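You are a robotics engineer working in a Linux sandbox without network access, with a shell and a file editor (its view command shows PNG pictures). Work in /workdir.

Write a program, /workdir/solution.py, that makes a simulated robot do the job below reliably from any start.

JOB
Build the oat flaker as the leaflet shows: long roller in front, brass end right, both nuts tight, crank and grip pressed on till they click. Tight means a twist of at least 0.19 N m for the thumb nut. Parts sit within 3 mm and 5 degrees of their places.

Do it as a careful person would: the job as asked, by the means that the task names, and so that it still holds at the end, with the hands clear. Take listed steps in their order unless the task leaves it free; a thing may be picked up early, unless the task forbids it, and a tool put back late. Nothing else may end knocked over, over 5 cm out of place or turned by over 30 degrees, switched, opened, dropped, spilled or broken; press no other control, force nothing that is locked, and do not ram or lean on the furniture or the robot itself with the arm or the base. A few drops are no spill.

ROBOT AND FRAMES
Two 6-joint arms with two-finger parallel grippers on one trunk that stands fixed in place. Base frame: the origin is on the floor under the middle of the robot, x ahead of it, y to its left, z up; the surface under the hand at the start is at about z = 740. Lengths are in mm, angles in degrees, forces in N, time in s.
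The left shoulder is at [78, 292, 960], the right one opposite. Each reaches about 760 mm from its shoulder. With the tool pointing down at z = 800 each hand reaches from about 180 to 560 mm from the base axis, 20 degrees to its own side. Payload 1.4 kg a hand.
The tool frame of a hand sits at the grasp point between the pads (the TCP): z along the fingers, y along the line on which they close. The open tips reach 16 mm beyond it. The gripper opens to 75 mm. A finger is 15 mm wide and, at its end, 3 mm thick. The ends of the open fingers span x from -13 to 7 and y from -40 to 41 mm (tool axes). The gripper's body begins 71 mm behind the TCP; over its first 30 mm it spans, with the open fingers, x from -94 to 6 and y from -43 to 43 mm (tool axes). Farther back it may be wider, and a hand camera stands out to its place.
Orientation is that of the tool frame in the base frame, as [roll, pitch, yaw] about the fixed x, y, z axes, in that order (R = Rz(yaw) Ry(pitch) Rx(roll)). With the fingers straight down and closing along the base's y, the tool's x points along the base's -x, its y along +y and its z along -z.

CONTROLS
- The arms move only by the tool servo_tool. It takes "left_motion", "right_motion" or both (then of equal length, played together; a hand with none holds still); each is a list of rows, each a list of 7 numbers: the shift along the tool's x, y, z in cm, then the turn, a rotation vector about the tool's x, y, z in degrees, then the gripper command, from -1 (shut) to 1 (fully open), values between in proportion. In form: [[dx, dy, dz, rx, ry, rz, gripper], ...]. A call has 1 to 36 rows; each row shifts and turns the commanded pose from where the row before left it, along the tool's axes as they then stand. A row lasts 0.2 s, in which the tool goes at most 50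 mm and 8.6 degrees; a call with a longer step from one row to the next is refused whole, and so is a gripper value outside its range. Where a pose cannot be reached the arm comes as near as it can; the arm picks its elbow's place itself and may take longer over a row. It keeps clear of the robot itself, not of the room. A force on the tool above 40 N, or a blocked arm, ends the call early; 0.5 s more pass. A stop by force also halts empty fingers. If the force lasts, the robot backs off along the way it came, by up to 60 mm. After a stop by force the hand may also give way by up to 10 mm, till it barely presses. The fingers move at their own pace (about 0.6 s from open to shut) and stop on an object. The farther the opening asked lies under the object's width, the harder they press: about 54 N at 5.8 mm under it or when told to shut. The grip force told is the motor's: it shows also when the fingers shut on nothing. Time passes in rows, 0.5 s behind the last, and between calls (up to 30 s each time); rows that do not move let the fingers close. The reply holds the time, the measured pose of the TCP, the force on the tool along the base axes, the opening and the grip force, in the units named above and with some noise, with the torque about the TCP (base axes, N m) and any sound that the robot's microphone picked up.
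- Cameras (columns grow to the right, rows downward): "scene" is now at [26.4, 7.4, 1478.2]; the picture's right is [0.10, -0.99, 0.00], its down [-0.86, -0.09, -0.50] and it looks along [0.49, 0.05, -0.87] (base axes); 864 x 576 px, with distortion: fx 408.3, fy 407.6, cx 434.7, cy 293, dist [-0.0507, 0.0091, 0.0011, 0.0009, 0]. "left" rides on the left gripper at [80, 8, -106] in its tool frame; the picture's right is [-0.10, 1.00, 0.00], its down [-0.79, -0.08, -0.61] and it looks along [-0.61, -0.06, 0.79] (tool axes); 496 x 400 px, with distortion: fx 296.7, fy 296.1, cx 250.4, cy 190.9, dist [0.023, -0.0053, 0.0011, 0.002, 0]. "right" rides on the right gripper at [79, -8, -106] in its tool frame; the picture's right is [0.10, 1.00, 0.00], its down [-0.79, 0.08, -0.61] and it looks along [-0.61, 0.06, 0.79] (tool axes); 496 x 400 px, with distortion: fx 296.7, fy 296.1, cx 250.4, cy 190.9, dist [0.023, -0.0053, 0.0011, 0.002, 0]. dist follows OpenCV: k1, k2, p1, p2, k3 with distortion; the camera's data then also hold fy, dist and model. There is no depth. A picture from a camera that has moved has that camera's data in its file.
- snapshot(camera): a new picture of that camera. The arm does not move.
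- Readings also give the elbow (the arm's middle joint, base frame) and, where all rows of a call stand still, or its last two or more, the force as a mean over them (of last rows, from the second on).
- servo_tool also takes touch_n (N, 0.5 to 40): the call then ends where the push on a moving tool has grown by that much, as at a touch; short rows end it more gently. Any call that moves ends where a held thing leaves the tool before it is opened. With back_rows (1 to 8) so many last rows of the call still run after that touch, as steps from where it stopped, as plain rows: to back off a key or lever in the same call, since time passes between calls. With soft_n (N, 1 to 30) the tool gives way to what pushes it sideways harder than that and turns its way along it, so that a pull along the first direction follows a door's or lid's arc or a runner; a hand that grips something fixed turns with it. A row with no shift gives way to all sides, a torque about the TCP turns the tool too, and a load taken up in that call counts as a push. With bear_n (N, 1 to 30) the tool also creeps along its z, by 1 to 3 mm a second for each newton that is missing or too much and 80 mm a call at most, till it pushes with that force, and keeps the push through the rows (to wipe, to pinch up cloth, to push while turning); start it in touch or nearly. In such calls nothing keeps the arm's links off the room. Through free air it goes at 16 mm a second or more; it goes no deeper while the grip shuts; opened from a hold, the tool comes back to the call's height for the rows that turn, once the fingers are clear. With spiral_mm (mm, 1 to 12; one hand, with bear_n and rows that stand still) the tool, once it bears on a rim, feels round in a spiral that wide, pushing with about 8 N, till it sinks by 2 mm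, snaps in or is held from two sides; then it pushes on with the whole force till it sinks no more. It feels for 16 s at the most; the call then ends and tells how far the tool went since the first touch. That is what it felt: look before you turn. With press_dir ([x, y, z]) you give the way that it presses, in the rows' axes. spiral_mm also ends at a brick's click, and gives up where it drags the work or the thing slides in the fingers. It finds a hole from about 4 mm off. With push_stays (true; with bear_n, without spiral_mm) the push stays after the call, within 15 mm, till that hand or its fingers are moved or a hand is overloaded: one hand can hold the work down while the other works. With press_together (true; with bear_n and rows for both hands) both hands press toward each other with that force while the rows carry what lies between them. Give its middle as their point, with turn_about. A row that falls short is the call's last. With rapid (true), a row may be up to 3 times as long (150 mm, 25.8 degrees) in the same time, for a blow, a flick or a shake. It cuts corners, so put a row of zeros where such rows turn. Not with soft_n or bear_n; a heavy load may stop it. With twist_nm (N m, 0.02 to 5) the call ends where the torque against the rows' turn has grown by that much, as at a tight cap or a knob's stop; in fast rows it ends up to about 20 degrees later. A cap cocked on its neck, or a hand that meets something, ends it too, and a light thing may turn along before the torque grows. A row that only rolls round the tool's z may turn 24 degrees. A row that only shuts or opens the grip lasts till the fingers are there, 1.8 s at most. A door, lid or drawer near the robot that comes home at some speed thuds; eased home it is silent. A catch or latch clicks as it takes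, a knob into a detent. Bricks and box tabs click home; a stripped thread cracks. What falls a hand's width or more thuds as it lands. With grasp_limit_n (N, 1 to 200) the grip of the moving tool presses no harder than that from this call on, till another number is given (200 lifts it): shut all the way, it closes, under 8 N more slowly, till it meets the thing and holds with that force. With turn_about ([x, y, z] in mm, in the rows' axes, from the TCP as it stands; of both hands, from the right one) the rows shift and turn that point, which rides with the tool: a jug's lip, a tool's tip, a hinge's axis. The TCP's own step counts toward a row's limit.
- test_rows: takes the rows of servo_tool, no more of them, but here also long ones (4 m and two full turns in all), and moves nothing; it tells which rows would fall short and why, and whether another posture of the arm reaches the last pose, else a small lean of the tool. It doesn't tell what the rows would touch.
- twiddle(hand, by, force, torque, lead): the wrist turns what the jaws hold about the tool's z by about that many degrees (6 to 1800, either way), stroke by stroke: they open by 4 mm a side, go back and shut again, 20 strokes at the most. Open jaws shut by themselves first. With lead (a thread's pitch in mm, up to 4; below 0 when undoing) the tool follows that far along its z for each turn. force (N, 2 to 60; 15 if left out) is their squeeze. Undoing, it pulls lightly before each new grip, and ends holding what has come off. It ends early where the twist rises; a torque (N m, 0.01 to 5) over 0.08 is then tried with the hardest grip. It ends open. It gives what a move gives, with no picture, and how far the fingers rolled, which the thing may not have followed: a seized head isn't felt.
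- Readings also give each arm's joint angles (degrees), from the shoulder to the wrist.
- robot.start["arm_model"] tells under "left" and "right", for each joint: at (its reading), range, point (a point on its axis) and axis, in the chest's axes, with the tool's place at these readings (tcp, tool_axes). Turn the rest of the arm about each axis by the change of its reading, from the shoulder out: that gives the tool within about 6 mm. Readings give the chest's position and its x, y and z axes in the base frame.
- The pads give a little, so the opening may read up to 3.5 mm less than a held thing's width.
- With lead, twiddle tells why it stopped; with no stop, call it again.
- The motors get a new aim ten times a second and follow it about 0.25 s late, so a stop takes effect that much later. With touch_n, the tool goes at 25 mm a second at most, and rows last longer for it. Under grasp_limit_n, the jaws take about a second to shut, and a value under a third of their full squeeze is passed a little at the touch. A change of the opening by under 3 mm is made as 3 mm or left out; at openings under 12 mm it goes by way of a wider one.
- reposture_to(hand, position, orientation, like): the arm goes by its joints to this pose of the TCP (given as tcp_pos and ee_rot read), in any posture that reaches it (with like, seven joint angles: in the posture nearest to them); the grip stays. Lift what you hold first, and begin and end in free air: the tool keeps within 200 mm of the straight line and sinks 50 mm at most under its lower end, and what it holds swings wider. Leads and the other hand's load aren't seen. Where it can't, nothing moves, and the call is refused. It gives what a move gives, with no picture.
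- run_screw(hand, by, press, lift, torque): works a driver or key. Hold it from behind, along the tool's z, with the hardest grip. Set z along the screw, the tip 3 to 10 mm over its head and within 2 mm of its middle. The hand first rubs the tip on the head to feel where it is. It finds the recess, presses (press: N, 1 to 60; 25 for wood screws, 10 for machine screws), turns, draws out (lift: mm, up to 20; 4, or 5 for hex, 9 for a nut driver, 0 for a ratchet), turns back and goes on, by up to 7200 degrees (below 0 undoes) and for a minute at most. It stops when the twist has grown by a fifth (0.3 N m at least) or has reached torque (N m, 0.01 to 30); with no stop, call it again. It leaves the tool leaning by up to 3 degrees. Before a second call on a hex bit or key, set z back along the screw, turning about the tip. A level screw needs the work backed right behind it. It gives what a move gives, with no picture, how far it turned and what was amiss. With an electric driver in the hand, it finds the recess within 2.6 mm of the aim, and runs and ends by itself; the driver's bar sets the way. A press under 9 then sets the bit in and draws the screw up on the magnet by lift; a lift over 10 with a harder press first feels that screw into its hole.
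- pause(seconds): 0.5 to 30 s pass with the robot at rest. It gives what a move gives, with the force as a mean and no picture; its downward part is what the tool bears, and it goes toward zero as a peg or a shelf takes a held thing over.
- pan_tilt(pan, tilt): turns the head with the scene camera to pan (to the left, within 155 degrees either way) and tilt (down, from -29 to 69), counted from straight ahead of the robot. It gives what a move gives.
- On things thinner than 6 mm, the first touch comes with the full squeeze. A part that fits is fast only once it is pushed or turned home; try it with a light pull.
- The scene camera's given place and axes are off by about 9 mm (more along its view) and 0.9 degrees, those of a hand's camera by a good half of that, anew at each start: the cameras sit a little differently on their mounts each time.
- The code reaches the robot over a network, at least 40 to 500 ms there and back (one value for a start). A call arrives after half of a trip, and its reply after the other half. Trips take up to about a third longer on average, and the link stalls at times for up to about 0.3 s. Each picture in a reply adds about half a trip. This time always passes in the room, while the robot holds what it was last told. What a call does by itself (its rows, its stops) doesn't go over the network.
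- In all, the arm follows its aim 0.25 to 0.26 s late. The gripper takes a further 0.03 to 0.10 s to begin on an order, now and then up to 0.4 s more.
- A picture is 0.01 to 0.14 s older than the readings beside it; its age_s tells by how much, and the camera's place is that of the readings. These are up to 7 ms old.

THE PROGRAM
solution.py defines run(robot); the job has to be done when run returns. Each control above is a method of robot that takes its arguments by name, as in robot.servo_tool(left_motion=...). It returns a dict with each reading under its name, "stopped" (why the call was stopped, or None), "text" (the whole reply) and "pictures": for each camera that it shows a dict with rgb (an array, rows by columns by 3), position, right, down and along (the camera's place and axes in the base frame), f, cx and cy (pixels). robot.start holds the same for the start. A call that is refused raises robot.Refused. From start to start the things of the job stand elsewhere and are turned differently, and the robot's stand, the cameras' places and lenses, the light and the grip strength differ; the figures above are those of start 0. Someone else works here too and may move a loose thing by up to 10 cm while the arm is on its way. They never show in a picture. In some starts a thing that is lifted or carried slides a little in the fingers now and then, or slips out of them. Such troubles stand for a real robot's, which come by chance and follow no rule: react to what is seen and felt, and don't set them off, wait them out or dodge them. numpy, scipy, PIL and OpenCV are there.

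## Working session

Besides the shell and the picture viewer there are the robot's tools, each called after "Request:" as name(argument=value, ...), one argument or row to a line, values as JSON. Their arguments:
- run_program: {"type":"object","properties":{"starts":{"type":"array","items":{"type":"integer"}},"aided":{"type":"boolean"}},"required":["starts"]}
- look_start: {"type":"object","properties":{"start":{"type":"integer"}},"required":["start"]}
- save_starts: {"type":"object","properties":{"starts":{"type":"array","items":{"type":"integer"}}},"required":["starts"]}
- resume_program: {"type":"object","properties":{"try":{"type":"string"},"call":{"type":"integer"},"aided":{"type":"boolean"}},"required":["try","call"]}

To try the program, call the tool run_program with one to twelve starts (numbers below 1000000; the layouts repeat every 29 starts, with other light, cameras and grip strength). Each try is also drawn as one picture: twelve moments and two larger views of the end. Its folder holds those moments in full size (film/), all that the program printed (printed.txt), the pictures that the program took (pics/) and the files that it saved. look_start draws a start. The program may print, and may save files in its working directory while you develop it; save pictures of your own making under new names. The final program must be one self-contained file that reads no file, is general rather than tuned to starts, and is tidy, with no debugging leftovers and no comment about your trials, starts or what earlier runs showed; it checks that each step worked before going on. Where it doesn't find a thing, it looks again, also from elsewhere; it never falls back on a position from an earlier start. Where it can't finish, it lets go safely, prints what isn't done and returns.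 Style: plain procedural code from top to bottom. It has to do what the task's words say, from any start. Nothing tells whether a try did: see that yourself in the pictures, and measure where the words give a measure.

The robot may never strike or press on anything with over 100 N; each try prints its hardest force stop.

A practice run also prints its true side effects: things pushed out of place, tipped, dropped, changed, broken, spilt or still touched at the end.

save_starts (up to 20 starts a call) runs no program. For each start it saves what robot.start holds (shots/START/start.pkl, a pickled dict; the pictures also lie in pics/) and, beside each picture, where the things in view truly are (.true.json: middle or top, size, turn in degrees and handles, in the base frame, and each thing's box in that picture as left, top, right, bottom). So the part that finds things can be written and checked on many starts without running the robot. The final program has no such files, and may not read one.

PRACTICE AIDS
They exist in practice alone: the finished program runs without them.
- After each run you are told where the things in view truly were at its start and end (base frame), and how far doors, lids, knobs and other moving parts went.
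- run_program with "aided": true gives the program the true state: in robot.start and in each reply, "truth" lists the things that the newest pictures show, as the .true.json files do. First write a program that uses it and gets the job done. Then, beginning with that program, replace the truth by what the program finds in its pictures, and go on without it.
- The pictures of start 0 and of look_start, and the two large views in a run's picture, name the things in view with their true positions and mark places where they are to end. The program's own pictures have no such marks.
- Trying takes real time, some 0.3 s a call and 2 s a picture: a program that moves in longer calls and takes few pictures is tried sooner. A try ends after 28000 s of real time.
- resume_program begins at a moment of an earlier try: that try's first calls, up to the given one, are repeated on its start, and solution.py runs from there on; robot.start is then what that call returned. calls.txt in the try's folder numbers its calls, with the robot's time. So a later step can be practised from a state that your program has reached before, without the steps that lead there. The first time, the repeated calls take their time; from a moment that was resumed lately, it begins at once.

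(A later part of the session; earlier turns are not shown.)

```bash
cd /workdir && ls src dev && wc -l src/*.py && cat dev/wrap.py && cat dev/build.py
```

```text
dev:
a5.py
after_21.py
after_g.py
after_k.py
after_survey.py
all.sh
base.py
basefit.py
basefit2.py
best.py
build.py
cl.py
clr.py
cr.py
crop.py
dims.py
ds.py
e1.py
e2.py
e3.py
e4.py
e5.py
ed.py
ehead.py
fake.py
fake2.py
fing.py
fing2.py
geo.py
kin.py
kin2.py
lay.py
lens.py
lg.sh
lib0.py
mc.py
mo.py
models.py
mont.py
nuts.py
off.py
ov.py
par.pkl
pm.py
pm2.py
rc.py
runlist.txt
seat.py
seq.py
slips.py
states
sv.py
t.py
t1.py
t2.py
t3.py
top.py
trace.txt
undef.py
wrap.py

src:
a_geom.py
b_model.py
c_arm.py
c_parts.py
d_belief.py
e_vision.py
f_find.py
g_move.py
h_plan.py
i_look.py
j_handle.py
k_base.py
l_job.py
   164 src/a_geom.py
    49 src/b_model.py
    75 src/c_arm.py
   113 src/c_parts.py
   158 src/d_belief.py
   220 src/e_vision.py
   286 src/f_find.py
   253 src/g_move.py
   238 src/h_plan.py
   150 src/i_look.py
   446 src/j_handle.py
   142 src/k_base.py
   297 src/l_job.py
  2591 total


# ================= dev wrapper (not part of the final program)
import pickle, time, traceback, base64, zlib, os
np.set_printoptions(precision=1, suppress=True, linewidth=250)
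DEV = dict(depth=0, calls=0, view=None, t=0.0, f=None, truth=None)
def log(*a):
    if DEV["f"] is None: DEV["f"] = open("log.txt", "w")
    print("%4d %5.0f %s%s" % (DEV["calls"], DEV["t"], " " * DEV["depth"], " ".join(map(str, a))), file=DEV["f"], flush=True)
def tw(T):
    d = untwist(T); return np.r_[d[:3], np.degrees(d[3:])]
def flush_view():
    v = DEV["view"]
    if v is None: return
    DEV["view"] = None
    try:
        back = inv(camera_of(v))
        rec = dict(call=v["call"], snap=DEV["snaps"], rides=v["rides"], mount=v["mount"], cam=camera_of(v), truth=v["truth"], lens={k: v[k] for k in ("f", "fy", "cx", "cy", "dist")},
                   things={n: (t["kind"], back @ where(n), t["parent"]) for n, t in things.items() if t["found"]},
                   width={h: arms[h]["width"] for h in HANDS}, tool={h: where(h) for h in HANDS}, reading={h: arms[h]["reading"] for h in HANDS})
        with open("looks.pkl", "ab") as f: pickle.dump(rec, f)
    except Exception: traceback.print_exc()
class Spy:
    def __init__(s, r): s.r = r; s.start = r.start; s.Refused = r.Refused
    def __getattr__(s, k):
        f = getattr(s.r, k)
        def g(**kw):
            flush_view()
            out = f(**kw); DEV["calls"] += 1; DEV["snaps"] = DEV.get("snaps", 0) + (k == "snapshot"); DEV["t"] = out.get("time_s", DEV["t"]); DEV["truth"] = out.get("truth")
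            if k not in ("snapshot", "servo_tool") or out.get("stopped") or "out of reach" in out["text"] or out.get("heard"):
                log("CALL", k, {a: b for a, b in kw.items() if "motion" not in a}, "|", " ".join(l for l in out["text"].split("\n") if not l.startswith(("left_", "right_", "chest", "head", "time_s")))[:700])
            if k != "snapshot":
                with open("calls.pkl", "ab") as f2: pickle.dump((DEV["calls"], k, kw, {a: b for a, b in out.items() if a not in ("pictures", "truth")}, {h: arms[h]["aim"] for h in arms}), f2)
            return out
        return g
def short(a):
    if isinstance(a, Spy): return ""
    if isinstance(a, dict) and "rgb" in a: return ""
    if isinstance(a, dict) and "side" in a: return "[%s side%d h%d]" % (a["hand"], a["side"], a["height"])
    if isinstance(a, dict) and "opening" in a: return "[%s g%d open%.0f cost%.1f way%s]" % (a["hand"], a.get("g", -1), a["opening"], a.get("cost", 0), np.round(a["way"]))
    if isinstance(a, dict) and "host" in a: return "<%s>" % a["name"]
    if isinstance(a, dict) and "merit" in a: return "q%.2f c%.2f m%.2f" % (a["quality"], a.get("colour", 0), a["merit"])
    if isinstance(a, dict): return str({k: round(float(v), 2) for k, v in a.items()}) if all(np.isscalar(v) and not isinstance(v, str) for v in a.values()) else "{..}"
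    if isinstance(a, np.ndarray) and a.ndim == 1 and a.size > 3: return "%.0f..%.0f" % (a[0], a[-1])
    if isinstance(a, list) and len(a) > 6 and np.isscalar(a[0]): return "%.0f*%d" % (a[0], len(a))
    if isinstance(a, np.ndarray): return str(np.round(a[:3, 3])) if a.shape == (4, 4) else str(np.round(a)) if a.size < 4 else ""
    if isinstance(a, (list, tuple, set)): return "(" + ",".join(short(x) for x in list(a)[:4]) + ")"
    return "%.1f" % a if isinstance(a, float) else str(a)
def fit_state(fit):
    T = inv(where(fit["host"]) @ fit["local"]) @ where(fit["name"]); R = fit["local"][:3, :3]; d = tw(T); a = arms[fit["hand"]]
    return "off %s rot %s F %s" % (R @ d[:3], R @ d[3:], np.round(a["force"]))
def trace(name, enter=True):
    f = globals().get(name)
    if f is None: return
    def g(*a, **kw):
        t0 = time.process_time(); args = " ".join(filter(None, map(short, a)))
        if enter: log(name, args); DEV["depth"] += 1
        try: out = f(*a, **kw)
        finally: DEV["depth"] -= enter
        dt = time.process_time() - t0
        fit = [x for x in a if isinstance(x, dict) and "host" in x and things[x["name"]]["parent"] in HANDS]
        if not enter or out is not None or fit: log(name, args if not enter else "", "->", short(out) if out is not None else "", fit_state(fit[0]) if fit else "", "(%.0fs)" % dt if dt > 2 else "")
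        return out
    globals()[name] = g
for _n in "survey refresh hunt take set_down move_aside fetch insert let_go check_seated".split() + EXTRA_TRACE: trace(_n)
for _n in "search travel push inspect common_grasp stopover set_opening".split() + EXTRA_LEAF: trace(_n, False)
_look, _track, _confirm = look, track, confirm
def look(robot, camera):
    v = _look(robot, camera); v["call"] = DEV["calls"]; v["truth"] = DEV["truth"]; DEV["view"] = v; return v
def track(view, name, mover, *a, **kw):
    b = inv(camera_of(view)) @ where(name); out = _track(view, name, mover, *a, **kw)
    log("track", name, out, " ".join(DEV.get("j", [])[-2:]), "moved", tw(inv(b) @ inv(camera_of(view)) @ where(name))); return out
_judged = judged
def judged(*a, **kw):
    f = _judged(*a, **kw); DEV["j"] = DEV.get("j", [])[-1:] + ["m%.2f/q%.2f/L%d/s%.0f" % (f["merit"], f["quality"], f["length"], f.get("strain", 0))]; return f
def confirm(view, names, *a, **kw):
    out = _confirm(view, names, *a, **kw)
    if out: log("confirm", " ".join("%s:%.2f" % (n.replace(" ", ""), m) for n, m in out.items()))
    return out
def after_tight(robot, hand): pass
def save_state(tag):
    pickle.dump(dict(arms=arms, things=things, belief=belief, calls=DEV["calls"]), open("state_%s.pkl" % tag, "wb"))
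def load_state(robot):
    s = pickle.loads(zlib.decompress(base64.b85decode(STATE)))
    arms.update(s["arms"]); things.update(s["things"]); belief.update(s["belief"]); DEV["calls"] = s["calls"]; belief.setdefault("clicked", False)
    for a in arms.values(): a.setdefault("exit", None); a.setdefault("trail", np.zeros(6))
    for t in things.values(): t.setdefault("vouched", False)
_run, _begin, _survey = run, begin, survey
def _marked(k, step):
    def g(robot, *a):
        if not FIRST <= k <= LAST: return
        log("==== STEP", k, STEPS[k][0]); t0 = time.time()
        try: step(robot, *a)
        except Exception as e:
            if not isinstance(e, (Mishap, robot.Refused)): log(traceback.format_exc()); print(traceback.format_exc()[-300:])
            log("MISHAP", e); DEV["mis", k] = DEV.get(("mis", k), 0) + 1
            if DEV["mis", k] > (int(MOST) if "did not click" not in str(e) else 0):
                if k < 9: raise RuntimeError("too many mishaps: %s" % e)
                log("==== SKIPPED", k); print("skipped", k)
                if k == 14 and things["crank"]["parent"]: things["crank"]["placed"] = True
                return
            raise Mishap(str(e))
        log("==== DONE", k, "%.0fs" % (time.time() - t0)); save_state("%02d" % (k + 1)); DEV["done"] = k
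    return g
def run(robot):
    global begin, survey, STEPS
    robot = Spy(robot); t0 = time.time()
    if STATE: begin, survey = load_state, lambda robot: None
    else:
        def survey(robot): _survey(robot); save_state("00")
    ALL = [(s[0], _marked(k, s[1]), *s[2:]) for k, s in enumerate(STEPS)]
    names = STEPS
    class Part(list):
        def __iter__(s): return iter(ALL[FIRST:LAST + 1])
    STEPS = Part(names)
    try: (AFTER or _run)(robot)
    except Exception:
        log(traceback.format_exc()); print(traceback.format_exc()[-500:])
    flush_view(); save_state("end")
    print("last step done", DEV.get("done"), "calls", DEV["calls"], "real %.0f cpu %.0f sim %.0f" % (time.time() - t0, time.process_time(), DEV["t"]))
# build.py final | build.py dev [last] | build.py resume RUN FIRST [last] ; env AFTER=file defines AFTER(robot)
import sys,glob,os,pickle,zlib,base64
code=''.join(open(f).read() for f in sorted(glob.glob('/workdir/src/[a-y]_*.py')))
if sys.argv[1]!='final':
    state,first,last=None,0,99
    if sys.argv[1]=='resume':
        tag=sys.argv[3]; raw=open('/workdir/runs/%s/state_%s.pkl'%(sys.argv[2],tag if not tag.isdigit() else '%02d'%int(tag)),'rb').read(); state=base64.b85encode(zlib.compress(raw)); first=int(tag) if tag.isdigit() else 0
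        print('resume at call',pickle.loads(raw)['calls']); last=int(sys.argv[4]) if len(sys.argv)>4 else 99
    elif len(sys.argv)>2: last=int(sys.argv[2])
    code+=('\nSTATE=%r\nFIRST,LAST=%d,%d\nAFTER=None\nMOST='+os.environ.get('MOST','6')+'\nEXTRA_TRACE=%r\nEXTRA_LEAF=%r\n')%(state,first,last,open('/workdir/dev/trace.txt').readline().split(),open('/workdir/dev/trace.txt').readlines()[1].split())+open('/workdir/dev/wrap.py').read()
    if os.environ.get('AFTER'): code+=open(os.environ['AFTER']).read()
compile(code,'solution.py','exec'); open('/workdir/solution.py','w').write(code)
```

```bash
cd /workdir && cat src/j_handle.py
```

```text
# ------------------------------------------------------------------ handling parts

IN_HAND = spread((0.4, 0.1, 0.4), (0.15, 0.7, 0.15))
SLID = spread((6.5, 0.4, 6.5), (0.6, 6, 0.6))
LANE = hull_of([box((-40, 220), 80, (0, 60))], 8.0)


def track_held(view, name):
    return track(view, name, name, IN_HAND, inv(things[name]["local"]), SLID)


def is_in_place(robot, hand, name):
    """Looks at a part with a hand's camera. If it is not where it was believed to be, looks for it round there."""
    view, root, point = look(robot, hand), root_of(name), middle_of(name)
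    confirm(view, [other for other in near(point, 110) if root_of(other) != root])
    if track_loose(view, root) or shown(view, name) < 70 or things[name]["vouched"] or things[name]["parent"] in HANDS:
        return not turn_about(view, name, 0.25)
    if len(members_of(root)) > 1:
        track_loose(look_at(robot, hand, point, 300), root, 8)
    elif not search(view, name, point, 130) and not search(look_at(robot, hand, point, 300), name, point, 150):
        belief["phantoms"].append((things[name]["kind"], where(name)))
        lose(name)
    things[name]["vouched"] = things[name]["found"] and np.linalg.norm(middle_of(name) - point) < 3
    return False


def check_place(robot, hand, name):
    if not is_in_place(robot, hand, name):
        raise Mishap("the %s was not where it had been seen" % name)


def examine(robot, name):
    """Looks at a loose part from close by, along its axis, to tell how it lies and which way round."""
    thing, point = things[name], middle_of(name)
    shape, hand = PARTS[thing["kind"]], nearest_hand(point)
    spin = shape["spin"] or 0
    axis, length = where(name)[:3, spin], shape["high"][spin]
    aside = (heading(axis) - heading(point - shoulder(hand)[:3, 3]) + 90) % 180 - 90
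    park(robot, OTHER[hand])
    view = look_at(robot, hand, point, 150 + 1.5 * shape["radius"], np.clip(aside, -60, 60) * (abs(axis[2]) < 0.5))
    confirm(view, [other for other in near(point, 110) if other != name])
    thing["fell"], level = True, apply(where(name), shape["points"])[:, 2].min() - TABLE
    if not search(view, name, point, 35, level=level * (level > 14)):
        check_place(robot, hand, name)
    T, reverse = inv(camera_of(view)) @ where(name), where(name) @ shift(*2 * shape["mid"]) @ turn(1, 180)
    if thing["kind"] == "bearing":
        find_among(view, name, None, [where(name), reverse], spread(1, 1))
    if thing["kind"] in ("grip", "nut"):
        end = length * (inv(T)[spin, 3] > length / 2)
        bore, rim = (np.mean([look_up(view["rgb"][None], 0, pixels(view, apply(T, ring(spin, (0, 0), radius, end)))) for radius in radii])
                     for radii in ((0.7, 1.5, 2.3), (6, 7, 8)))
        log("BORE end", end, "ratio %.2f" % (bore / rim), "eye", inv(T)[:3, 3])
        if (bore < 0.72 * rim) == (end > 0):
            regauge(name, reverse)
    thing["examined"] = True


def outside(hold, T):
    """The pose on a hold's way out from the tool pose T at which the open hand is well clear."""
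    hand, world = hold["hand"], surroundings(hold["hand"])
    poses = [shift(*hold["way"] * share) @ T for share in (1.0, 1.5, 2.0, 2.5)]
    rooms = [room(robot_shapes(hand, U, hold["opening"]), world, 15) if slack(hand, U) > 0 else -1 for U in poses]
    return poses[np.argmax(np.array(rooms) - 1.5 * np.arange(4) - 99 * (np.minimum.accumulate(rooms) < 2))]


def reach_for(robot, name, hold, grasp):
    """Brings the open fingers round a part; `grasp` is the tool's pose in the part's frame."""
    hand = hold["hand"]
    if not arms[OTHER[hand]]["holds"]:
        park(robot, OTHER[hand])
    travel(robot, hand, outside(hold, where(name) @ grasp), hold["opening"])
    arms[hand]["hold"] = hold
    for share in (0.55, 0.0):
        check_place(robot, hand, name)
        T = where(name) @ grasp
        if slack(hand, T) < -2 or room(robot_shapes(hand, T, hold["opening"]), surroundings(hand), 0, TABLE - 1) < -0.5:
            raise Mishap("the %s has to be taken another way" % name)
        settle(robot, hand, shift(*hold["way"] * share) @ T, 3.0 if share else 1.3, 2.0 if share else 1.0)


def draw_back(robot, hold):
    """Opens a hand where it is and draws it back."""
    hand = hold["hand"]
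    arms[hand].update(holds=None, span=0.0, exit=outside(hold, where(hand)))
    set_opening(robot, hand, hold["opening"])
    glide(robot, hand, arms[hand]["exit"], 10)
    note_trail(hand)


def take(robot, name, hold, out, giver=None):
    """Grasps a part and draws it out of its place, or has the other hand give up its hold on it."""
    hand, shape = hold["hand"], PARTS[things[name]["kind"]]
    arm, (grasp, width, fault) = arms[hand], (grasps_of(shape)[key][hold["g"]] for key in ("pose", "width", "fault"))
    regauge(name, nearest_alike(shape, where(name), hold["pose"]))
    reach_for(robot, name, hold, grasp)
    set_opening(robot, hand, 0)
    things[name]["vouched"] = False
    if arm["width"] < 0.3 or fault < LOOSE and not width - 4.5 < arm["width"] < width + 2.5:
        loosen(name, 8 * ON_TABLE, upright(where(name), shape["centre"]))
        raise Mishap("the fingers missed the %s" % name)
    attach(name, hand)
    if fault < LOOSE:
        loosen(name, spread((0.5, 3, 0.5), (3, 1.0, 3)), inv(things[name]["local"]))
        expect(name, inv(grasp), spread((30, 0.25, 30), (0.6, 45, 0.6)), inv(things[name]["local"]))
    else:
        loosen(name, spread(2, 10), inv(things[name]["local"]))
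    arm.update(holds=name, span=width if fault < LOOSE else arm["width"], exit=shift(*out) @ where(hand))
    if giver:
        draw_back(robot, giver)
        park(robot, giver["hand"])
    for _ in range(2):
        if gap(where(hand), arm["exit"])[0] > 6:
            glide(robot, hand, arm["exit"], 8)
            note_trail(hand)
    track_held(look(robot, hand), name)


def set_down(robot, name, hold):
    """Puts the part that a hand holds on the table."""
    hand, shape = hold["hand"], PARTS[things[name]["kind"]]

    def tool(height):
        return shift(z=height) @ hold["pose"] @ inv(things[name]["local"])

    travel(robot, hand, tool(25))
    view = look(robot, hand)
    track_held(view, name)
    confirm(view, near(hold["pose"][:3, 3], 130))
    settle(robot, hand, tool(7), 3.0, 2.0)
    glide(robot, hand, tool(-5), 3)
    offset = apply(where(name), shape["centre"]) - apply(hold["pose"], shape["centre"])
    lay(name, shift(*offset[:2]) @ hold.get("lands", hold["pose"]), 2.0, 3.0)
    things[name].update(fell=True, examined=things[name]["examined"] or not things[name]["fell"] and things[name]["kind"] != "grip")
    draw_back(robot, hold)
    is_in_place(robot, hand, name)


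def way_out(name):
    """How a part is first lifted or drawn out."""
    thing = things[name]
    if thing["parent"]:
        return thing["out"]
    return Z * (45 if thing["kind"] in ("long", "short") else 25)


def hand_over(robot, name, finals):
    """Gets a part into one of the final holds by way of the other hand. Returns that hold, or None if there is no such way."""
    start = stance(name, where(name), way_out(name))
    holds = meeting(name, start, finals)
    if not holds:
        return None
    first, giver, taker, final = holds
    take(robot, name, first, start["out"])
    for move in (travel, settle):
        move(robot, giver["hand"], giver["pose"] @ inv(things[name]["local"]))
        if not track_held(look(robot, giver["hand"]), name):
            loosen(name, 4 * IN_HAND, inv(things[name]["local"]))
    take(robot, name, taker, 0 * Z, giver)
    return final


def move_aside(robot, names, finals=(), turn_over=False):
    """Puts the first of these parts that can be moved down elsewhere. Returns whether there was one."""
    for name in names:
        start = stance(name, where(name), way_out(name))
        holds = stopover(name, start, finals, turn_over)
        if holds:
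            take(robot, name, holds[0], start["out"])
            set_down(robot, name, holds[1])
            return True
    return False


def in_the_way(shape, poses, berth):
    return [name for name in loose_things() if name not in ("base", "leaflet")
            and min(clearance(shape, T, PARTS[things[name]["kind"]], where(name), berth) for T in poses) < berth]


def clear(robot, shape, T, but):
    """Keeps a room free from now on, and moves all loose parts but one out of it. Returns how many were moved."""
    belief["reserved"].append((shape, T))
    return sum(move_aside(robot, [name]) for name in in_the_way(shape, [T], 1) if name not in (but, *FIXTURES))


def uncover(robot, name):
    """Clears a lane from a part toward the nearer shoulder. Returns whether anything was moved."""
    point = middle_of(name)
    moved = clear(robot, LANE, shift(*point[:2], TABLE) @ turn(2, heading(shoulder(nearest_hand(point))[:3, 3] - point)), name)
    belief["reserved"].pop()
    return moved > 0


def put_away(robot, hand):
    """Puts down what a hand holds, wherever that can be done with the grasp that it has."""
    name, g = arms[hand]["holds"], arms[hand]["hold"]["g"]
    shape = PARTS[things[name]["kind"]]
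    poses, crowding = spare_poses(name)
    for k, in ranked(hold_costs(shape, poses, [arms[hand]["hold"]]) + crowding, 60):
        hold = is_free(name, poses[k]) and checked_hold(stance(name, poses[k]), HANDS.index(hand), g)
        if hold:
            return set_down(robot, name, hold)
    raise Mishap("there is no room to put the %s down" % name)


def recover(robot):
    """Takes both hands out of the work and empties them."""
    for hand in HANDS[::-1]:
        arm = arms[hand]
        if not arm["holds"] and arm["opening"] < 5:
            set_opening(robot, hand, arm["hold"]["opening"])
        goal, arm["exit"] = arm["exit"], None
        if goal is not None and gap(where(hand), goal)[0] > 8:
            glide(robot, hand, goal, 6)
    for hand, arm in arms.items():
        if arm["holds"]:
            park(robot, OTHER[hand])
            put_away(robot, hand)


def spare(kind):
    """The parts of a kind that are still to be placed; one that is partly in its place comes before all others."""
    names = [name for name, thing in things.items() if thing["kind"] == kind and thing["found"] and not thing["placed"]]
    if not names:
        raise Mishap("no %s is to be seen" % kind)
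    return [name for name in names if things[name]["parent"]] or names


def fetch(robot, kind, pose, out, **wishes):
    """Takes a part of a kind so that it can be brought to a pose. Returns its name and the hold at that pose."""
    for _ in range(6):
        names = sorted(spare(kind), key=lambda name: np.linalg.norm(middle_of(name) - pose[:3, 3]))
        unsure = [name for name in names if not things[name]["examined"] and not things[name]["parent"]]
        for name in names:
            if name in unsure and (things[name]["fell"] or kind == "grip"):
                examine(robot, name)
            start, end = stance(name, where(name), way_out(name)), stance(name, pose, out, fine=True, **wishes)
            holds = common_grasp(start, end)
            if holds:
                take(robot, name, holds[0], start["out"])
                return name, holds[1]
        finals, unsure = varied_holds(end), [name for name in unsure if not things[name]["examined"]]
        if move_aside(robot, names, finals):
            continue
        if unsure:
            examine(robot, unsure[0])
            continue
        hold = hand_over(robot, names[0], finals)
        if hold:
            return names[0], hold
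        if not (move_aside(robot, names, turn_over=True) or uncover(robot, names[0]) or move_aside(robot, names)):
            break
    raise Mishap("no %s can be held as needed" % kind)


# ------------------------------------------------------------------ fitting parts together

PLAY = dict(long=spread((0.5, 0.05, 0.05), 0.05), crank=spread((0.5, 0.05, 0.05), (2, 0.1, 0.1)))


def fetch_for(robot, kind, host, seat, gates, out=Z, home=1.2, **wishes):
    """Takes a part for a seat on a host. Returns how it has to be fitted there.

    `out` leads away from the seat. The gates are the heights over it of the rims that the part has to be lined up with.
    Under the height `home` the part is in. It may stray from its way by `leeway`, and is pushed with `push` where it catches."""
    name, hold = fetch(robot, kind, where(host) @ seat, where(host)[:3, :3] @ out * (gates[0] + 22), **wishes)
    return dict(name=name, hand=hold["hand"], hold=hold, host=host, local=seat @ hold["like"], out=out, gates=gates, home=home,
                leeway=5.0, push=3.5)


def tool_over(fit, height):
    return where(fit["host"]) @ shift(*fit["out"] * height) @ fit["local"] @ inv(things[fit["name"]]["local"])


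def offset_of(fit):
    return apply(inv(where(fit["host"])), where(fit["name"])[:3, 3]) - fit["local"][:3, 3]


def height_of(fit):
    return offset_of(fit) @ fit["out"]


def is_astray(fit):
    """Whether a part has gone beside its way."""
    return np.linalg.norm(np.cross(offset_of(fit), fit["out"])) > fit["leeway"]


def inward(fit):
    return -where(fit["host"])[:3, :3] @ fit["out"]


def inspect(robot, fit):
    """Looks at a held part and at the work, with the head camera too if the hand's does not show both.
    Returns whether the part was seen."""
    held = work = False
    for camera in (fit["hand"], "scene"):
        if not (held and work):
            view = look(robot, camera)
            held |= track_held(view, fit["name"])
            work |= track_loose(view, "base")
            if fit["host"] in PLAY:
                track(view, fit["host"], fit["host"], PLAY[fit["host"]], EYE)
    return held


def lead(robot, fit, heights, push=0.0, aside=0.0, rock=0.0, swivel=0.0):
    """Aims the part at these heights over its seat, one a row, with a push behind it.

    So that it finds its fit, it is meanwhile stirred with a fading force, and rocked and swivelled by some degrees."""
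    hand, way = fit["hand"], inward(fit)
    axes = frame(where(fit["name"])[:3, 3], np.cross(way, X if abs(way[0]) < 0.7 else Y), way)
    phases, rows = dice.uniform(0, 2 * np.pi, 7), []
    for k, height in enumerate(heights):
        wave = np.sin(2 * np.pi * k / np.array([6.1, 4.6, 8.3, 6.9, 9.7, 5.3, 4.0]) + phases) * (k < len(heights) - 1)
        start = min(1, (k + 1) / 3)
        stir = start * (1 - 0.5 * k / len(heights)) * wave[:5] * (aside, aside, rock, rock, swivel)
        T = axes @ twist(spread(0, stir[2:])) @ inv(axes) @ tool_over(fit, height)
        force = axes[:3, :3] @ (*stir[:2], start * push)
        rows.append(bearing_on(hand, T, axes[:3, 3], force) + 1.3 * FRICTION * np.r_[wave[[5, 6, 6]], 0, 0, 0])
    play_joints(robot, {hand: rows})


def line_up(robot, fit, height):
    """Holds the part still, by sight, straight before its seat."""
    hand = fit["hand"]
    for _ in range(4):
        settle(robot, hand, tool_over(fit, height), tries=1)
        inspect(robot, fit)
        off = untwist(inv(where(fit["name"])) @ where(fit["host"]) @ shift(*fit["out"] * height_of(fit)) @ fit["local"])
        if np.linalg.norm(off[:3]) < 1.1 and np.degrees(np.linalg.norm(off[3:])) < 0.8:
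            return


def slide_on(robot, fit):
    """Leads a part on toward its seat, stirring it where it catches. Returns whether it came so far that it can be let go."""
    stalls, lowest = 0, np.inf
    while stalls < 3 and height_of(fit) > fit["home"] and not is_astray(fit):
        before = height_of(fit)
        lowest, gate = min(lowest, before), next((k for k, gate in enumerate(fit["gates"]) if abs(before - gate) < 2.5), None)
        if not stalls:
            goal = max(-2, before - 24, *[gate - 5 for gate in fit["gates"] if gate < before + 2])
            pace = np.clip((before - goal) / 9, 1, 3)
            lead(robot, fit, np.r_[np.arange(before - pace, goal, -pace), goal, goal, goal])
            stalls = int(before - height_of(fit) < max(1.5, min(before - goal - 3, 12)))
            continue
        if gate is None:
            lead(robot, fit, [before - 1] * 16, fit["push"] + 1.5 * (stalls - 1), 1.8, 1.2 * stalls, 1)
        else:
            lead(robot, fit, [before - 1] * 20, fit["push"], 1.2 + 0.6 * stalls, 2.0 * (stalls - 1) * (gate > 0), 2)
        stalls = 0 if lowest - height_of(fit) > 2.2 else stalls + 1
    relax(robot, fit["hand"])
    if stalls:
        inspect(robot, fit)
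    return height_of(fit) < max(fit["home"] + 1.3, fit["gates"][-1] - 6) and not is_astray(fit)


def slide_in(robot, fit):
    """Leads a part past its gates to its seat. If it sticks or goes astray, draws it back and tries anew."""
    hand, gate = fit["hand"], fit["gates"][0]
    for _ in range(8):
        if height_of(fit) > gate - 2.5:
            line_up(robot, fit, gate + 4)
        if slide_on(robot, fit):
            return
        if is_astray(fit):
            glide(robot, hand, shift(*inward(fit) * (height_of(fit) - gate - 9)) @ where(hand), 6)
        else:
            lead(robot, fit, height_of(fit) + np.array([2, 4, 6, 8, 8]))
    raise Mishap("the %s would not go in" % fit["name"])


def insert(robot, fit):
    """Carries a held part to its seat and sets it in. One that slips out close by is taken to have dropped in."""
    name, hand, gate = fit["name"], fit["hand"], fit["gates"][0]
    travel(robot, hand, tool_over(fit, gate + 22))
    if not inspect(robot, fit):
        raise Mishap("the %s has shifted in the fingers" % name)
    try:
        settle(robot, hand, tool_over(fit, gate + 8), tries=1)
        slide_in(robot, fit)
    except Mishap:
        if things[name]["found"]:
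            raise
        things[name]["found"] = True


def let_go(robot, fit):
    """Leaves a part on its host."""
    things[fit["name"]]["out"] = inward(fit) * (height_of(fit) - fit["gates"][0] - 22)
    attach(fit["name"], fit["host"])
    draw_back(robot, fit["hold"])


def find_among(view, name, host, poses, sd):
    """Believes a part to have that one of several poses on a host which fits the picture best; the first is favoured.
    Returns whether it is seen there."""
    cov, covers, fits = belief["cov"], covers_for(view, name), []
    for k, local in enumerate(poses):
        belief["cov"] = cov.copy()
        put(name, host, local, sd)
        fit = judged(view, name, covers)
        fits.append((fit["trust"] + 0.02 * (k == 0), fit, local, belief["cov"]))
    _, fit, things[name]["local"], belief["cov"] = max(fits, key=lambda found: found[0])
    if fit["trust"] > 0.45:
        take_fit(fit, fit["slope"])
    return fit["trust"] > 0.45


def views_of(robot, hand, name):
    """Pictures of a part on the work: from where a hand is and then, as long as more are asked for, from round about."""
    point = middle_of(name)
    for eye, aside in ((hand, None), (hand, 0), (OTHER[hand], 0), (hand, 45 * SIDE[hand])):
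        if aside is not None:
            park(robot, OTHER[eye])
        view = look(robot, eye) if aside is None else look_at(robot, eye, point, 250, aside)
        things[name]["found"] = False
        track_loose(view, "base")
        things[name]["found"] = True
        yield view


def spot_on(robot, hand, name, poses, sd):
    """Finds a part on the base in one of these poses."""
    if not any(find_among(view, name, "base", poses, sd) for view in views_of(robot, hand, name)):
        lose(name)
        raise Mishap("the %s is not where it was left" % name)


def check_seated(robot, hand, name, seat, out):
    """Makes sure by sight that a part that was let go sits in its seat."""
    host, left, doubts = things[name]["parent"], things[name]["local"], 0
    seat = nearest_alike(PARTS[things[name]["kind"]], seat, left)
    for view in views_of(robot, hand, name):
        if find_among(view, name, host, [shift(*out * height) @ seat for height in (0, 3, 6, 12)] + [left], spread(0.6, 0.7)):
            distance, angle = gap(things[name]["local"], seat)
            if distance < 2.4 and angle < 4:
                expect(name, seat, spread(0.5, 0.5))
                things[name]["placed"] = True
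                return
            doubts += 1
            if doubts > 1:
                raise Mishap("the %s does not sit in its place" % name)
    if not doubts:
        lose(name)
    raise Mishap("the %s is not to be seen in its place" % name)
```

```bash
cd /workdir && cat src/l_job.py
```

```text
# ------------------------------------------------------------------ the steps of the leaflet

NUT_OPENING = 36.0
NUT_TORQUE = 0.33
NUT_CLUTCH = 15.0
GRIP_SEAT = shift(10.2, 0, -62.7)
CRANK_ROOM = hull_of([box((88, 290), (-70, 35), (0, 60))], 8.0)
FINGERTIPS = np.array([(x, y, 16.0) for x in (-5, 6.3) for y in (-3, 3)])


def mount(robot, kind, host, seat, gates):
    """Fetches a part and sets it down into its seat on the host."""
    fit = fetch_for(robot, kind, host, seat, gates)
    insert(robot, fit)
    let_go(robot, fit)
    check_seated(robot, fit["hand"], fit["name"], seat, Z)


def mount_bearing(robot, side, back):
    cheek = min((name for name in things if things[name]["kind"] == "cheek"), key=lambda name: -side * things[name]["local"][0, 3])
    mount(robot, "bearing", cheek, shift(0, 18.6 * back * np.sign(things[cheek]["local"][1, 1]), 75.4), [30])


def nut_stroke(name, seat):
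    """The hand that can turn a nut farthest in one go, and the tool's poses on the base for that stroke."""
    strokes = []
    for hand, tilt in itertools.product(HANDS, (0, 8, 15)):
        world = surroundings(hand, (name,), PARKED[OTHER[hand]])
        grasps = sorted((seat @ shift(z=11) @ turn(2, angle) @ DOWN @ turn(1, -tilt) @ shift(0.5, 0, -11) for angle in range(0, 360, 6)),
                        key=lambda grasp: joints_for(hand, where("base") @ grasp)[5])

        def is_good(grasp):
            T = where("base") @ grasp
            return min(slack(hand, T), slack(hand, shift(z=22) @ T) + 2) > 4 and room(robot_shapes(hand, T, NUT_OPENING), world, 2) >= 2

        runs = [list(run) for good, run in itertools.groupby(grasps, is_good) if good]
        strokes += [(len(run) - tilt / 4, hand, run) for run in runs if len(run) > 4]
    if not strokes:
        raise Mishap("there is no room to turn the %s" % name)
    return max(strokes, key=lambda stroke: stroke[0])[1:]


def twist_felt(hand):
    return arms[hand]["torque"] @ Z


def tighten(robot, hand, end):
    """Twists a firmly held nut ever harder, going no farther than the tool pose `end`. Returns whether it bore the twist that is wanted."""
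    felt = []
    for torque in range(650, 1400, 60):
        T = where(hand)
        play_joints(robot, {hand: [bearing_on(hand, T, T[:3, 3], 0 * Z, -torque * Z)] * 5})
        felt = felt[-2:] + [twist_felt(hand)]
        log("TIGHTEN", torque, "%.2f" % twist_felt(hand), tw(inv(T) @ where(hand)), arms[hand]["force"], arms[hand]["width"])
        if len(felt) == 3 and not NUT_TORQUE / 2 < np.mean(felt) < NUT_TORQUE or gap(where(hand), end)[1] < 10:
            break
    relax(robot, hand)
    return sum(felt) / 3 >= NUT_TORQUE


def run_down(robot, name, seat):
    """Screws a nut down, stroke by stroke, in a light grip that slips when the nut is home, and then tightens it.
    Returns the hand."""
    hand, grasps = nut_stroke(name, seat)
    hold, home = dict(hand=hand, opening=NUT_OPENING, way=22 * Z), False
    log("STROKE", hand, len(grasps) * 6)
    reach_for(robot, name, hold, inv(things[name]["local"]) @ grasps[0])
    for _ in range(10 + 900 // len(grasps)):
        poses = [where("base") @ grasp for grasp in grasps]
        set_opening(robot, hand, 0, 200 if home else NUT_CLUTCH)
        if not 20 < arms[hand]["width"] < 27:
            raise Mishap("the fingers missed the %s" % name)
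        if not home:
            play_joints(robot, {hand: [bearing_on(hand, T, T[:3, 3], -1.5 * Z) for T in poses]})
        elif tighten(robot, hand, poses[-1]):
            draw_back(robot, hold)
            return hand
        felt = twist_felt(hand)
        log("TURNED", "%.2f" % felt, tw(inv(poses[-1]) @ where(hand)), arms[hand]["force"], arms[hand]["width"])
        set_opening(robot, hand, NUT_OPENING)
        reached = np.argmin([gap(T, where(hand))[1] for T in poses])
        play_joints(robot, {hand: [joint_aim(hand, T) for T in poses[reached::-1]]})
        view = look(robot, hand)
        track_loose(view, "base")
        track(view, name, name, spread((0.1, 0.1, 0.7), 0.1), EYE)
        home = not home and (felt > 0.15 or things[name]["local"][2, 3] < seat[2, 3] - 0.3)
        log("NUT", tw(inv(seat) @ things[name]["local"]))
        settle(robot, hand, where("base") @ grasps[0], 1.5, 1.5)
    raise Mishap("the %s would not go tight" % name)


def screw_nut(robot, side):
    """Sets a nut on its rod and turns it down till it is tight."""
    seat = shift(45 * side, 0, 137.9)
    if not things[spare("nut")[0]]["parent"]:
        fit = fetch_for(robot, "nut", "base", seat, [10.1], home=6.5)
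        insert(robot, fit)
        let_go(robot, fit)
    name = spare("nut")[0]
    spot_on(robot, nearest_hand(middle_of(name)), name, [shift(z=height) @ seat for height in (5, 2, 8)], spread((0.7, 0.7, 1.5), 1.5))
    check_seated(robot, run_down(robot, name, seat), name, seat, Z)


def find_swing(robot):
    """Looks how far the crank has swung about its shaft. Returns the picture."""
    hub = shift(*things["crank"]["local"][:3, 3] * X)
    for far, aside in ((240, 35), (280, 10), (240, 60)):
        view = look_at(robot, "right", apply(where("base"), (105, -5, 75)), far, aside)
        track_loose(view, "base")
        if find_among(view, "crank", "long", [hub @ turn(0, angle) for angle in (0, 15, 30, 45, 60, 75, 90, 105, -15, -30)],
                      spread((2, 0.4, 0.4), (6, 1.5, 1.5))):
            log("SWING", tw(inv(where("base")) @ where("crank")), "on long", tw(things["crank"]["local"]))
            return view
    if not things["crank"]["placed"]:
        lose("crank")
    raise Mishap("the crank is not to be seen on its shaft")


def press_pose(hand, name, point, way):
    """The pose in which shut fingertips lie on a point of a part, to push it along a way with the least strain on the wrist."""
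    poses = np.array([frame(point, np.cross(Y + Z, way), way) @ turn(1, dip) @ turn(0, swing) @ turn(2, roll)
                      for dip in range(-40, 41, 8) for swing in range(-40, 41, 8) for roll in range(0, 360, 20)])
    for T in poses:
        ahead = FINGERTIPS @ (way @ T[:3, :3])
        T[:3, 3] -= T[:3, :3] @ FINGERTIPS[ahead > ahead.max() - 0.5].mean(0)
    strain = [np.linalg.norm(lead_for(hand, T, point, way)[3:]) for T in poses]
    cost = pose_cost(hand, poses, 0, (-30 * way, 8 * way)) + 4 * np.array(strain) + 4 * (1 - poses[:, :3, 2] @ way)
    worlds = [surroundings(hand, skip, PARKED[OTHER[hand]]) for skip in ((), (name, things[name]["parent"]))]
    for k, in ranked(cost, 500):
        if all(room(robot_shapes(hand, shift(*way * ahead) @ poses[k], 0), worlds[int(ahead > 0)], 4) >= 4 for ahead in (-30, -12, 1)):
            return poses[k]
    raise Mishap("there is no room to press on the %s" % name)


def touch(robot, hand, name, point, way):
    """Lays shut fingertips on a point of a part. Returns the tool's pose and that point, as they are then known."""
    grasp, point = inv(where(name)) @ press_pose(hand, name, point, way), apply(inv(where(name)), point)
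    travel(robot, hand, shift(*-30 * way) @ where(name) @ grasp, 0)
    arms[hand]["hold"] = dict(opening=0)
    for before in (14, 7):
        track_loose(look(robot, hand), "base")
        settle(robot, hand, shift(*-before * way) @ where(name) @ grasp)
    glide(robot, hand, shift(*way) @ where(name) @ grasp, 2)
    return where(name) @ grasp, apply(where(name), point)


def press_home(robot, name, end):
    """Holds the work down with the left hand and presses on the end of a part with the right, ever harder, till it clicks."""
    down, along = where("base")[:3, :3] @ (0.34, 0, -0.94), -where("base")[:3, 0]
    rest, spot = touch(robot, "left", "deck", apply(where("base"), (-25, -38, 137.9)), down)
    T, point = touch(robot, "right", name, apply(where(name), end * X), along)
    play_joints(robot, {"left": [bearing_on("left", rest, spot, force * down) for force in range(3, 25, 3)]})
    log("BRACED", arms["left"]["force"], tw(inv(rest) @ where("left")), "tool", inv(where("base"))[:3, :3] @ T[:3, 2] * 10)
    for force in range(4, 42, 3):
        if belief["clicked"] or -arms["right"]["force"] @ along > 34 or (where("right") - T)[:3, 3] @ along > 14:
            break
        play_joints(robot, {"right": [bearing_on("right", T, point, (force - less) * along) for less in (2, 1, 0, 0)]})
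        log("PRESS", force, inv(where("base"))[:3, :3] @ (where("right") - T)[:3, 3], tw(inv(T) @ where("right"))[3:],
            inv(where("base"))[:3, :3] @ arms["right"]["force"], "left", arms["left"]["force"], belief["clicked"])
    for hand in HANDS[::-1]:
        relax(robot, hand)
        glide(robot, hand, arms[hand]["exit"], 6)
    loosen("long", spread((1, 0.1, 0.1), 0.1))
    track_loose(look(robot, "right"), "base", 2)
    park(robot, "left")


def click_on(robot, name, end):
    """Sees to it that a part that is on its pin has clicked home."""
    for _ in range(3):
        view = find_swing(robot)
        if name == "grip" and not find_among(view, name, "crank", [shift(out) @ GRIP_SEAT for out in (2, 0, 5, 10)], spread((2, 0.4, 0.4), 1.5)):
            lose(name)
            raise Mishap("the grip is not to be seen on its pin")
        if belief["clicked"]:
            return
        press_home(robot, name, end)
    raise Mishap("the %s did not click" % name)


def slip_on(robot, name, host, seat, gate, **wishes):
    """Fetches a part and slips it onto its pin as far as it goes lightly."""
    fit = fetch_for(robot, name, host, seat, [gate], X, 3.0, **wishes)
    belief["clicked"] = False
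    insert(robot, fit)
    let_go(robot, fit)


def mount_crank(robot):
    if not things["crank"]["parent"]:
        clear(robot, CRANK_ROOM, where("base"), "crank")
        regauge("long", nearest_alike(PARTS["long"], where("long"), where("base")))
        loosen("long", spread((1.2, 0.1, 0.1), 0.1))
        slip_on(robot, "crank", "long", shift(86), 12, likes=np.array([turn(0, angle) for angle in range(0, 91, 15)]))
    click_on(robot, "crank", 15.4)
    things["crank"]["placed"] = True


def mount_grip(robot):
    if not things["grip"]["parent"]:
        slip_on(robot, "grip", "crank", GRIP_SEAT, 17.6)
    click_on(robot, "grip", 47)
    check_seated(robot, "right", "grip", GRIP_SEAT, X)


def start_box(robot, seat, short):
    """Sets the box between the cheeks as far as a hand that holds its front wall can go under the deck.
    The hand's camera then looks past the work, so it is first turned toward it."""
    seat = shift(y=-short) @ seat
    fit = dict(fetch_for(robot, "box", "base", shift(z=6) @ seat, [106 - short, 7], -Y), leeway=14.0, push=2.0)
    hand = fit["hand"]
    T, world = tool_over(fit, 126 - short), surroundings(hand)
    turned = [T @ upright(T, 0 * Z) @ turn(2, angle) @ inv(upright(T, 0 * Z)) for angle in range(-30, 31, 6)]
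    turned = [U for U in turned if slack(hand, U) > 1 and room(load_of(hand, U) + robot_shapes(hand, U, 4), world, 7) >= 7]
    travel(robot, hand, max(turned, key=lambda U: (U @ MOUNT[hand])[:3, 2] @ inward(fit), default=T))
    for _ in range(2):
        inspect(robot, fit)
    insert(robot, fit)
    if arms[hand]["holds"]:
        inspect(robot, fit)
        fit["local"] = shift(y=1.0, z=-1) @ seat
        glide(robot, hand, tool_over(fit, 0), 1.5)
    let_go(robot, fit)
    spot_on(robot, hand, "box", [seat], spread((0.7, 4, 0.3), (0.3, 0.3, 1)))


def slide_box(robot):
    """Starts the box from the front and pushes it to the stop bar with a fingertip on its knob."""
    seat = shift(0, 0.9, 18.7)
    if not things["box"]["parent"]:
        start_box(robot, seat, 59.5)
    hand, way, short = nearest_hand(middle_of("base")), where("base")[:3, 1], seat[1, 3] - things["box"]["local"][1, 3]

    def tool(left):
        tip = frame(apply(where("base") @ seat, (0, -70.5 - left, 26)), np.cross(Z, way), way)
        return tip @ turn(1, 50 + 0.3 * left) @ turn(2, 90 * SIDE[hand]) @ shift(-0.6, 0, -16)

    park(robot, OTHER[hand])
    travel(robot, hand, tool(short + 18), 0)
    arms[hand]["hold"] = dict(opening=0)
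    track_loose(look(robot, hand), "base")
    settle(robot, hand, tool(short + 8))
    rows = [joint_aim(hand, tool(left)) for left in np.arange(short + 5, -2, -3)]
    push = lead_for(hand, tool(0), tool(0)[:3, 3], 2.5 * way)
    play_joints(robot, {hand: rows + [rows[-1] + share * push for share in (0.3, 0.6, 1, 1, 0.5, 0)]})
    put("box", "base", shift(y=min(0, (where(hand) - tool(0))[:3, 3] @ way)) @ seat, spread(1, 0.5))
    glide(robot, hand, tool(25), 6)
    glide(robot, hand, shift(z=50) @ tool(70), 12)
    arms[hand]["exit"] = None
    check_seated(robot, hand, "box", seat, -Y)


STEPS = ([("base", place_base)]
         + [("cheek", mount, "cheek", "base", shift(45 * side, 0, 13.2), [136, 5.5]) for side in BOTH]
         + [("bearing", mount_bearing, side, back) for back in (1, -1) for side in BOTH]
         + [("short roller", mount, "short", "base", shift(0, 18.6, 100.2), [36, 22]),
            ("long roller", mount, "long", "base", shift(0, -18.6, 100.2), [36, 22])]
         + [("keeper", mount, "keeper", "base", shift(45 * side, 0, 105.2), [31, 13.3]) for side in BOTH]
         + [("deck", mount, "deck", "base", shift(0, 0, 130.2), [20.6])]
         + [("nut", screw_nut, side) for side in BOTH]
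         + [("crank", mount_crank), ("grip", mount_grip),
            ("hopper", mount, "hopper", "deck", shift(z=1.2), [6.5]),
            ("lid", mount, "lid", "hopper", shift(z=80.5), [7.5]), ("box", slide_box)])


def attempt(robot, label, step, *details):
    """Does a step, starting it anew after a mishap. Returns whether it got done."""
    for _ in range(10):
        try:
            recover(robot)
            step(robot, *details)
            return True
        except (Mishap, robot.Refused) as trouble:
            print("%s: %s" % (label, trouble))
    return False


def withdraw(robot):
    for hand in HANDS:
        park(robot, hand, 75)


def do_step(robot, step, *details):
    refresh(robot)
    step(robot, *details)


def run(robot):
    begin(robot)
    left = list(STEPS)
    if attempt(robot, "finding the parts", survey):
        while left and attempt(robot, left[0][0], do_step, *left[0][1:]):
            left.pop(0)
    attempt(robot, "drawing back", withdraw)
    print("not done: " + ", ".join(step[0] for step in left) if left else "done")
```

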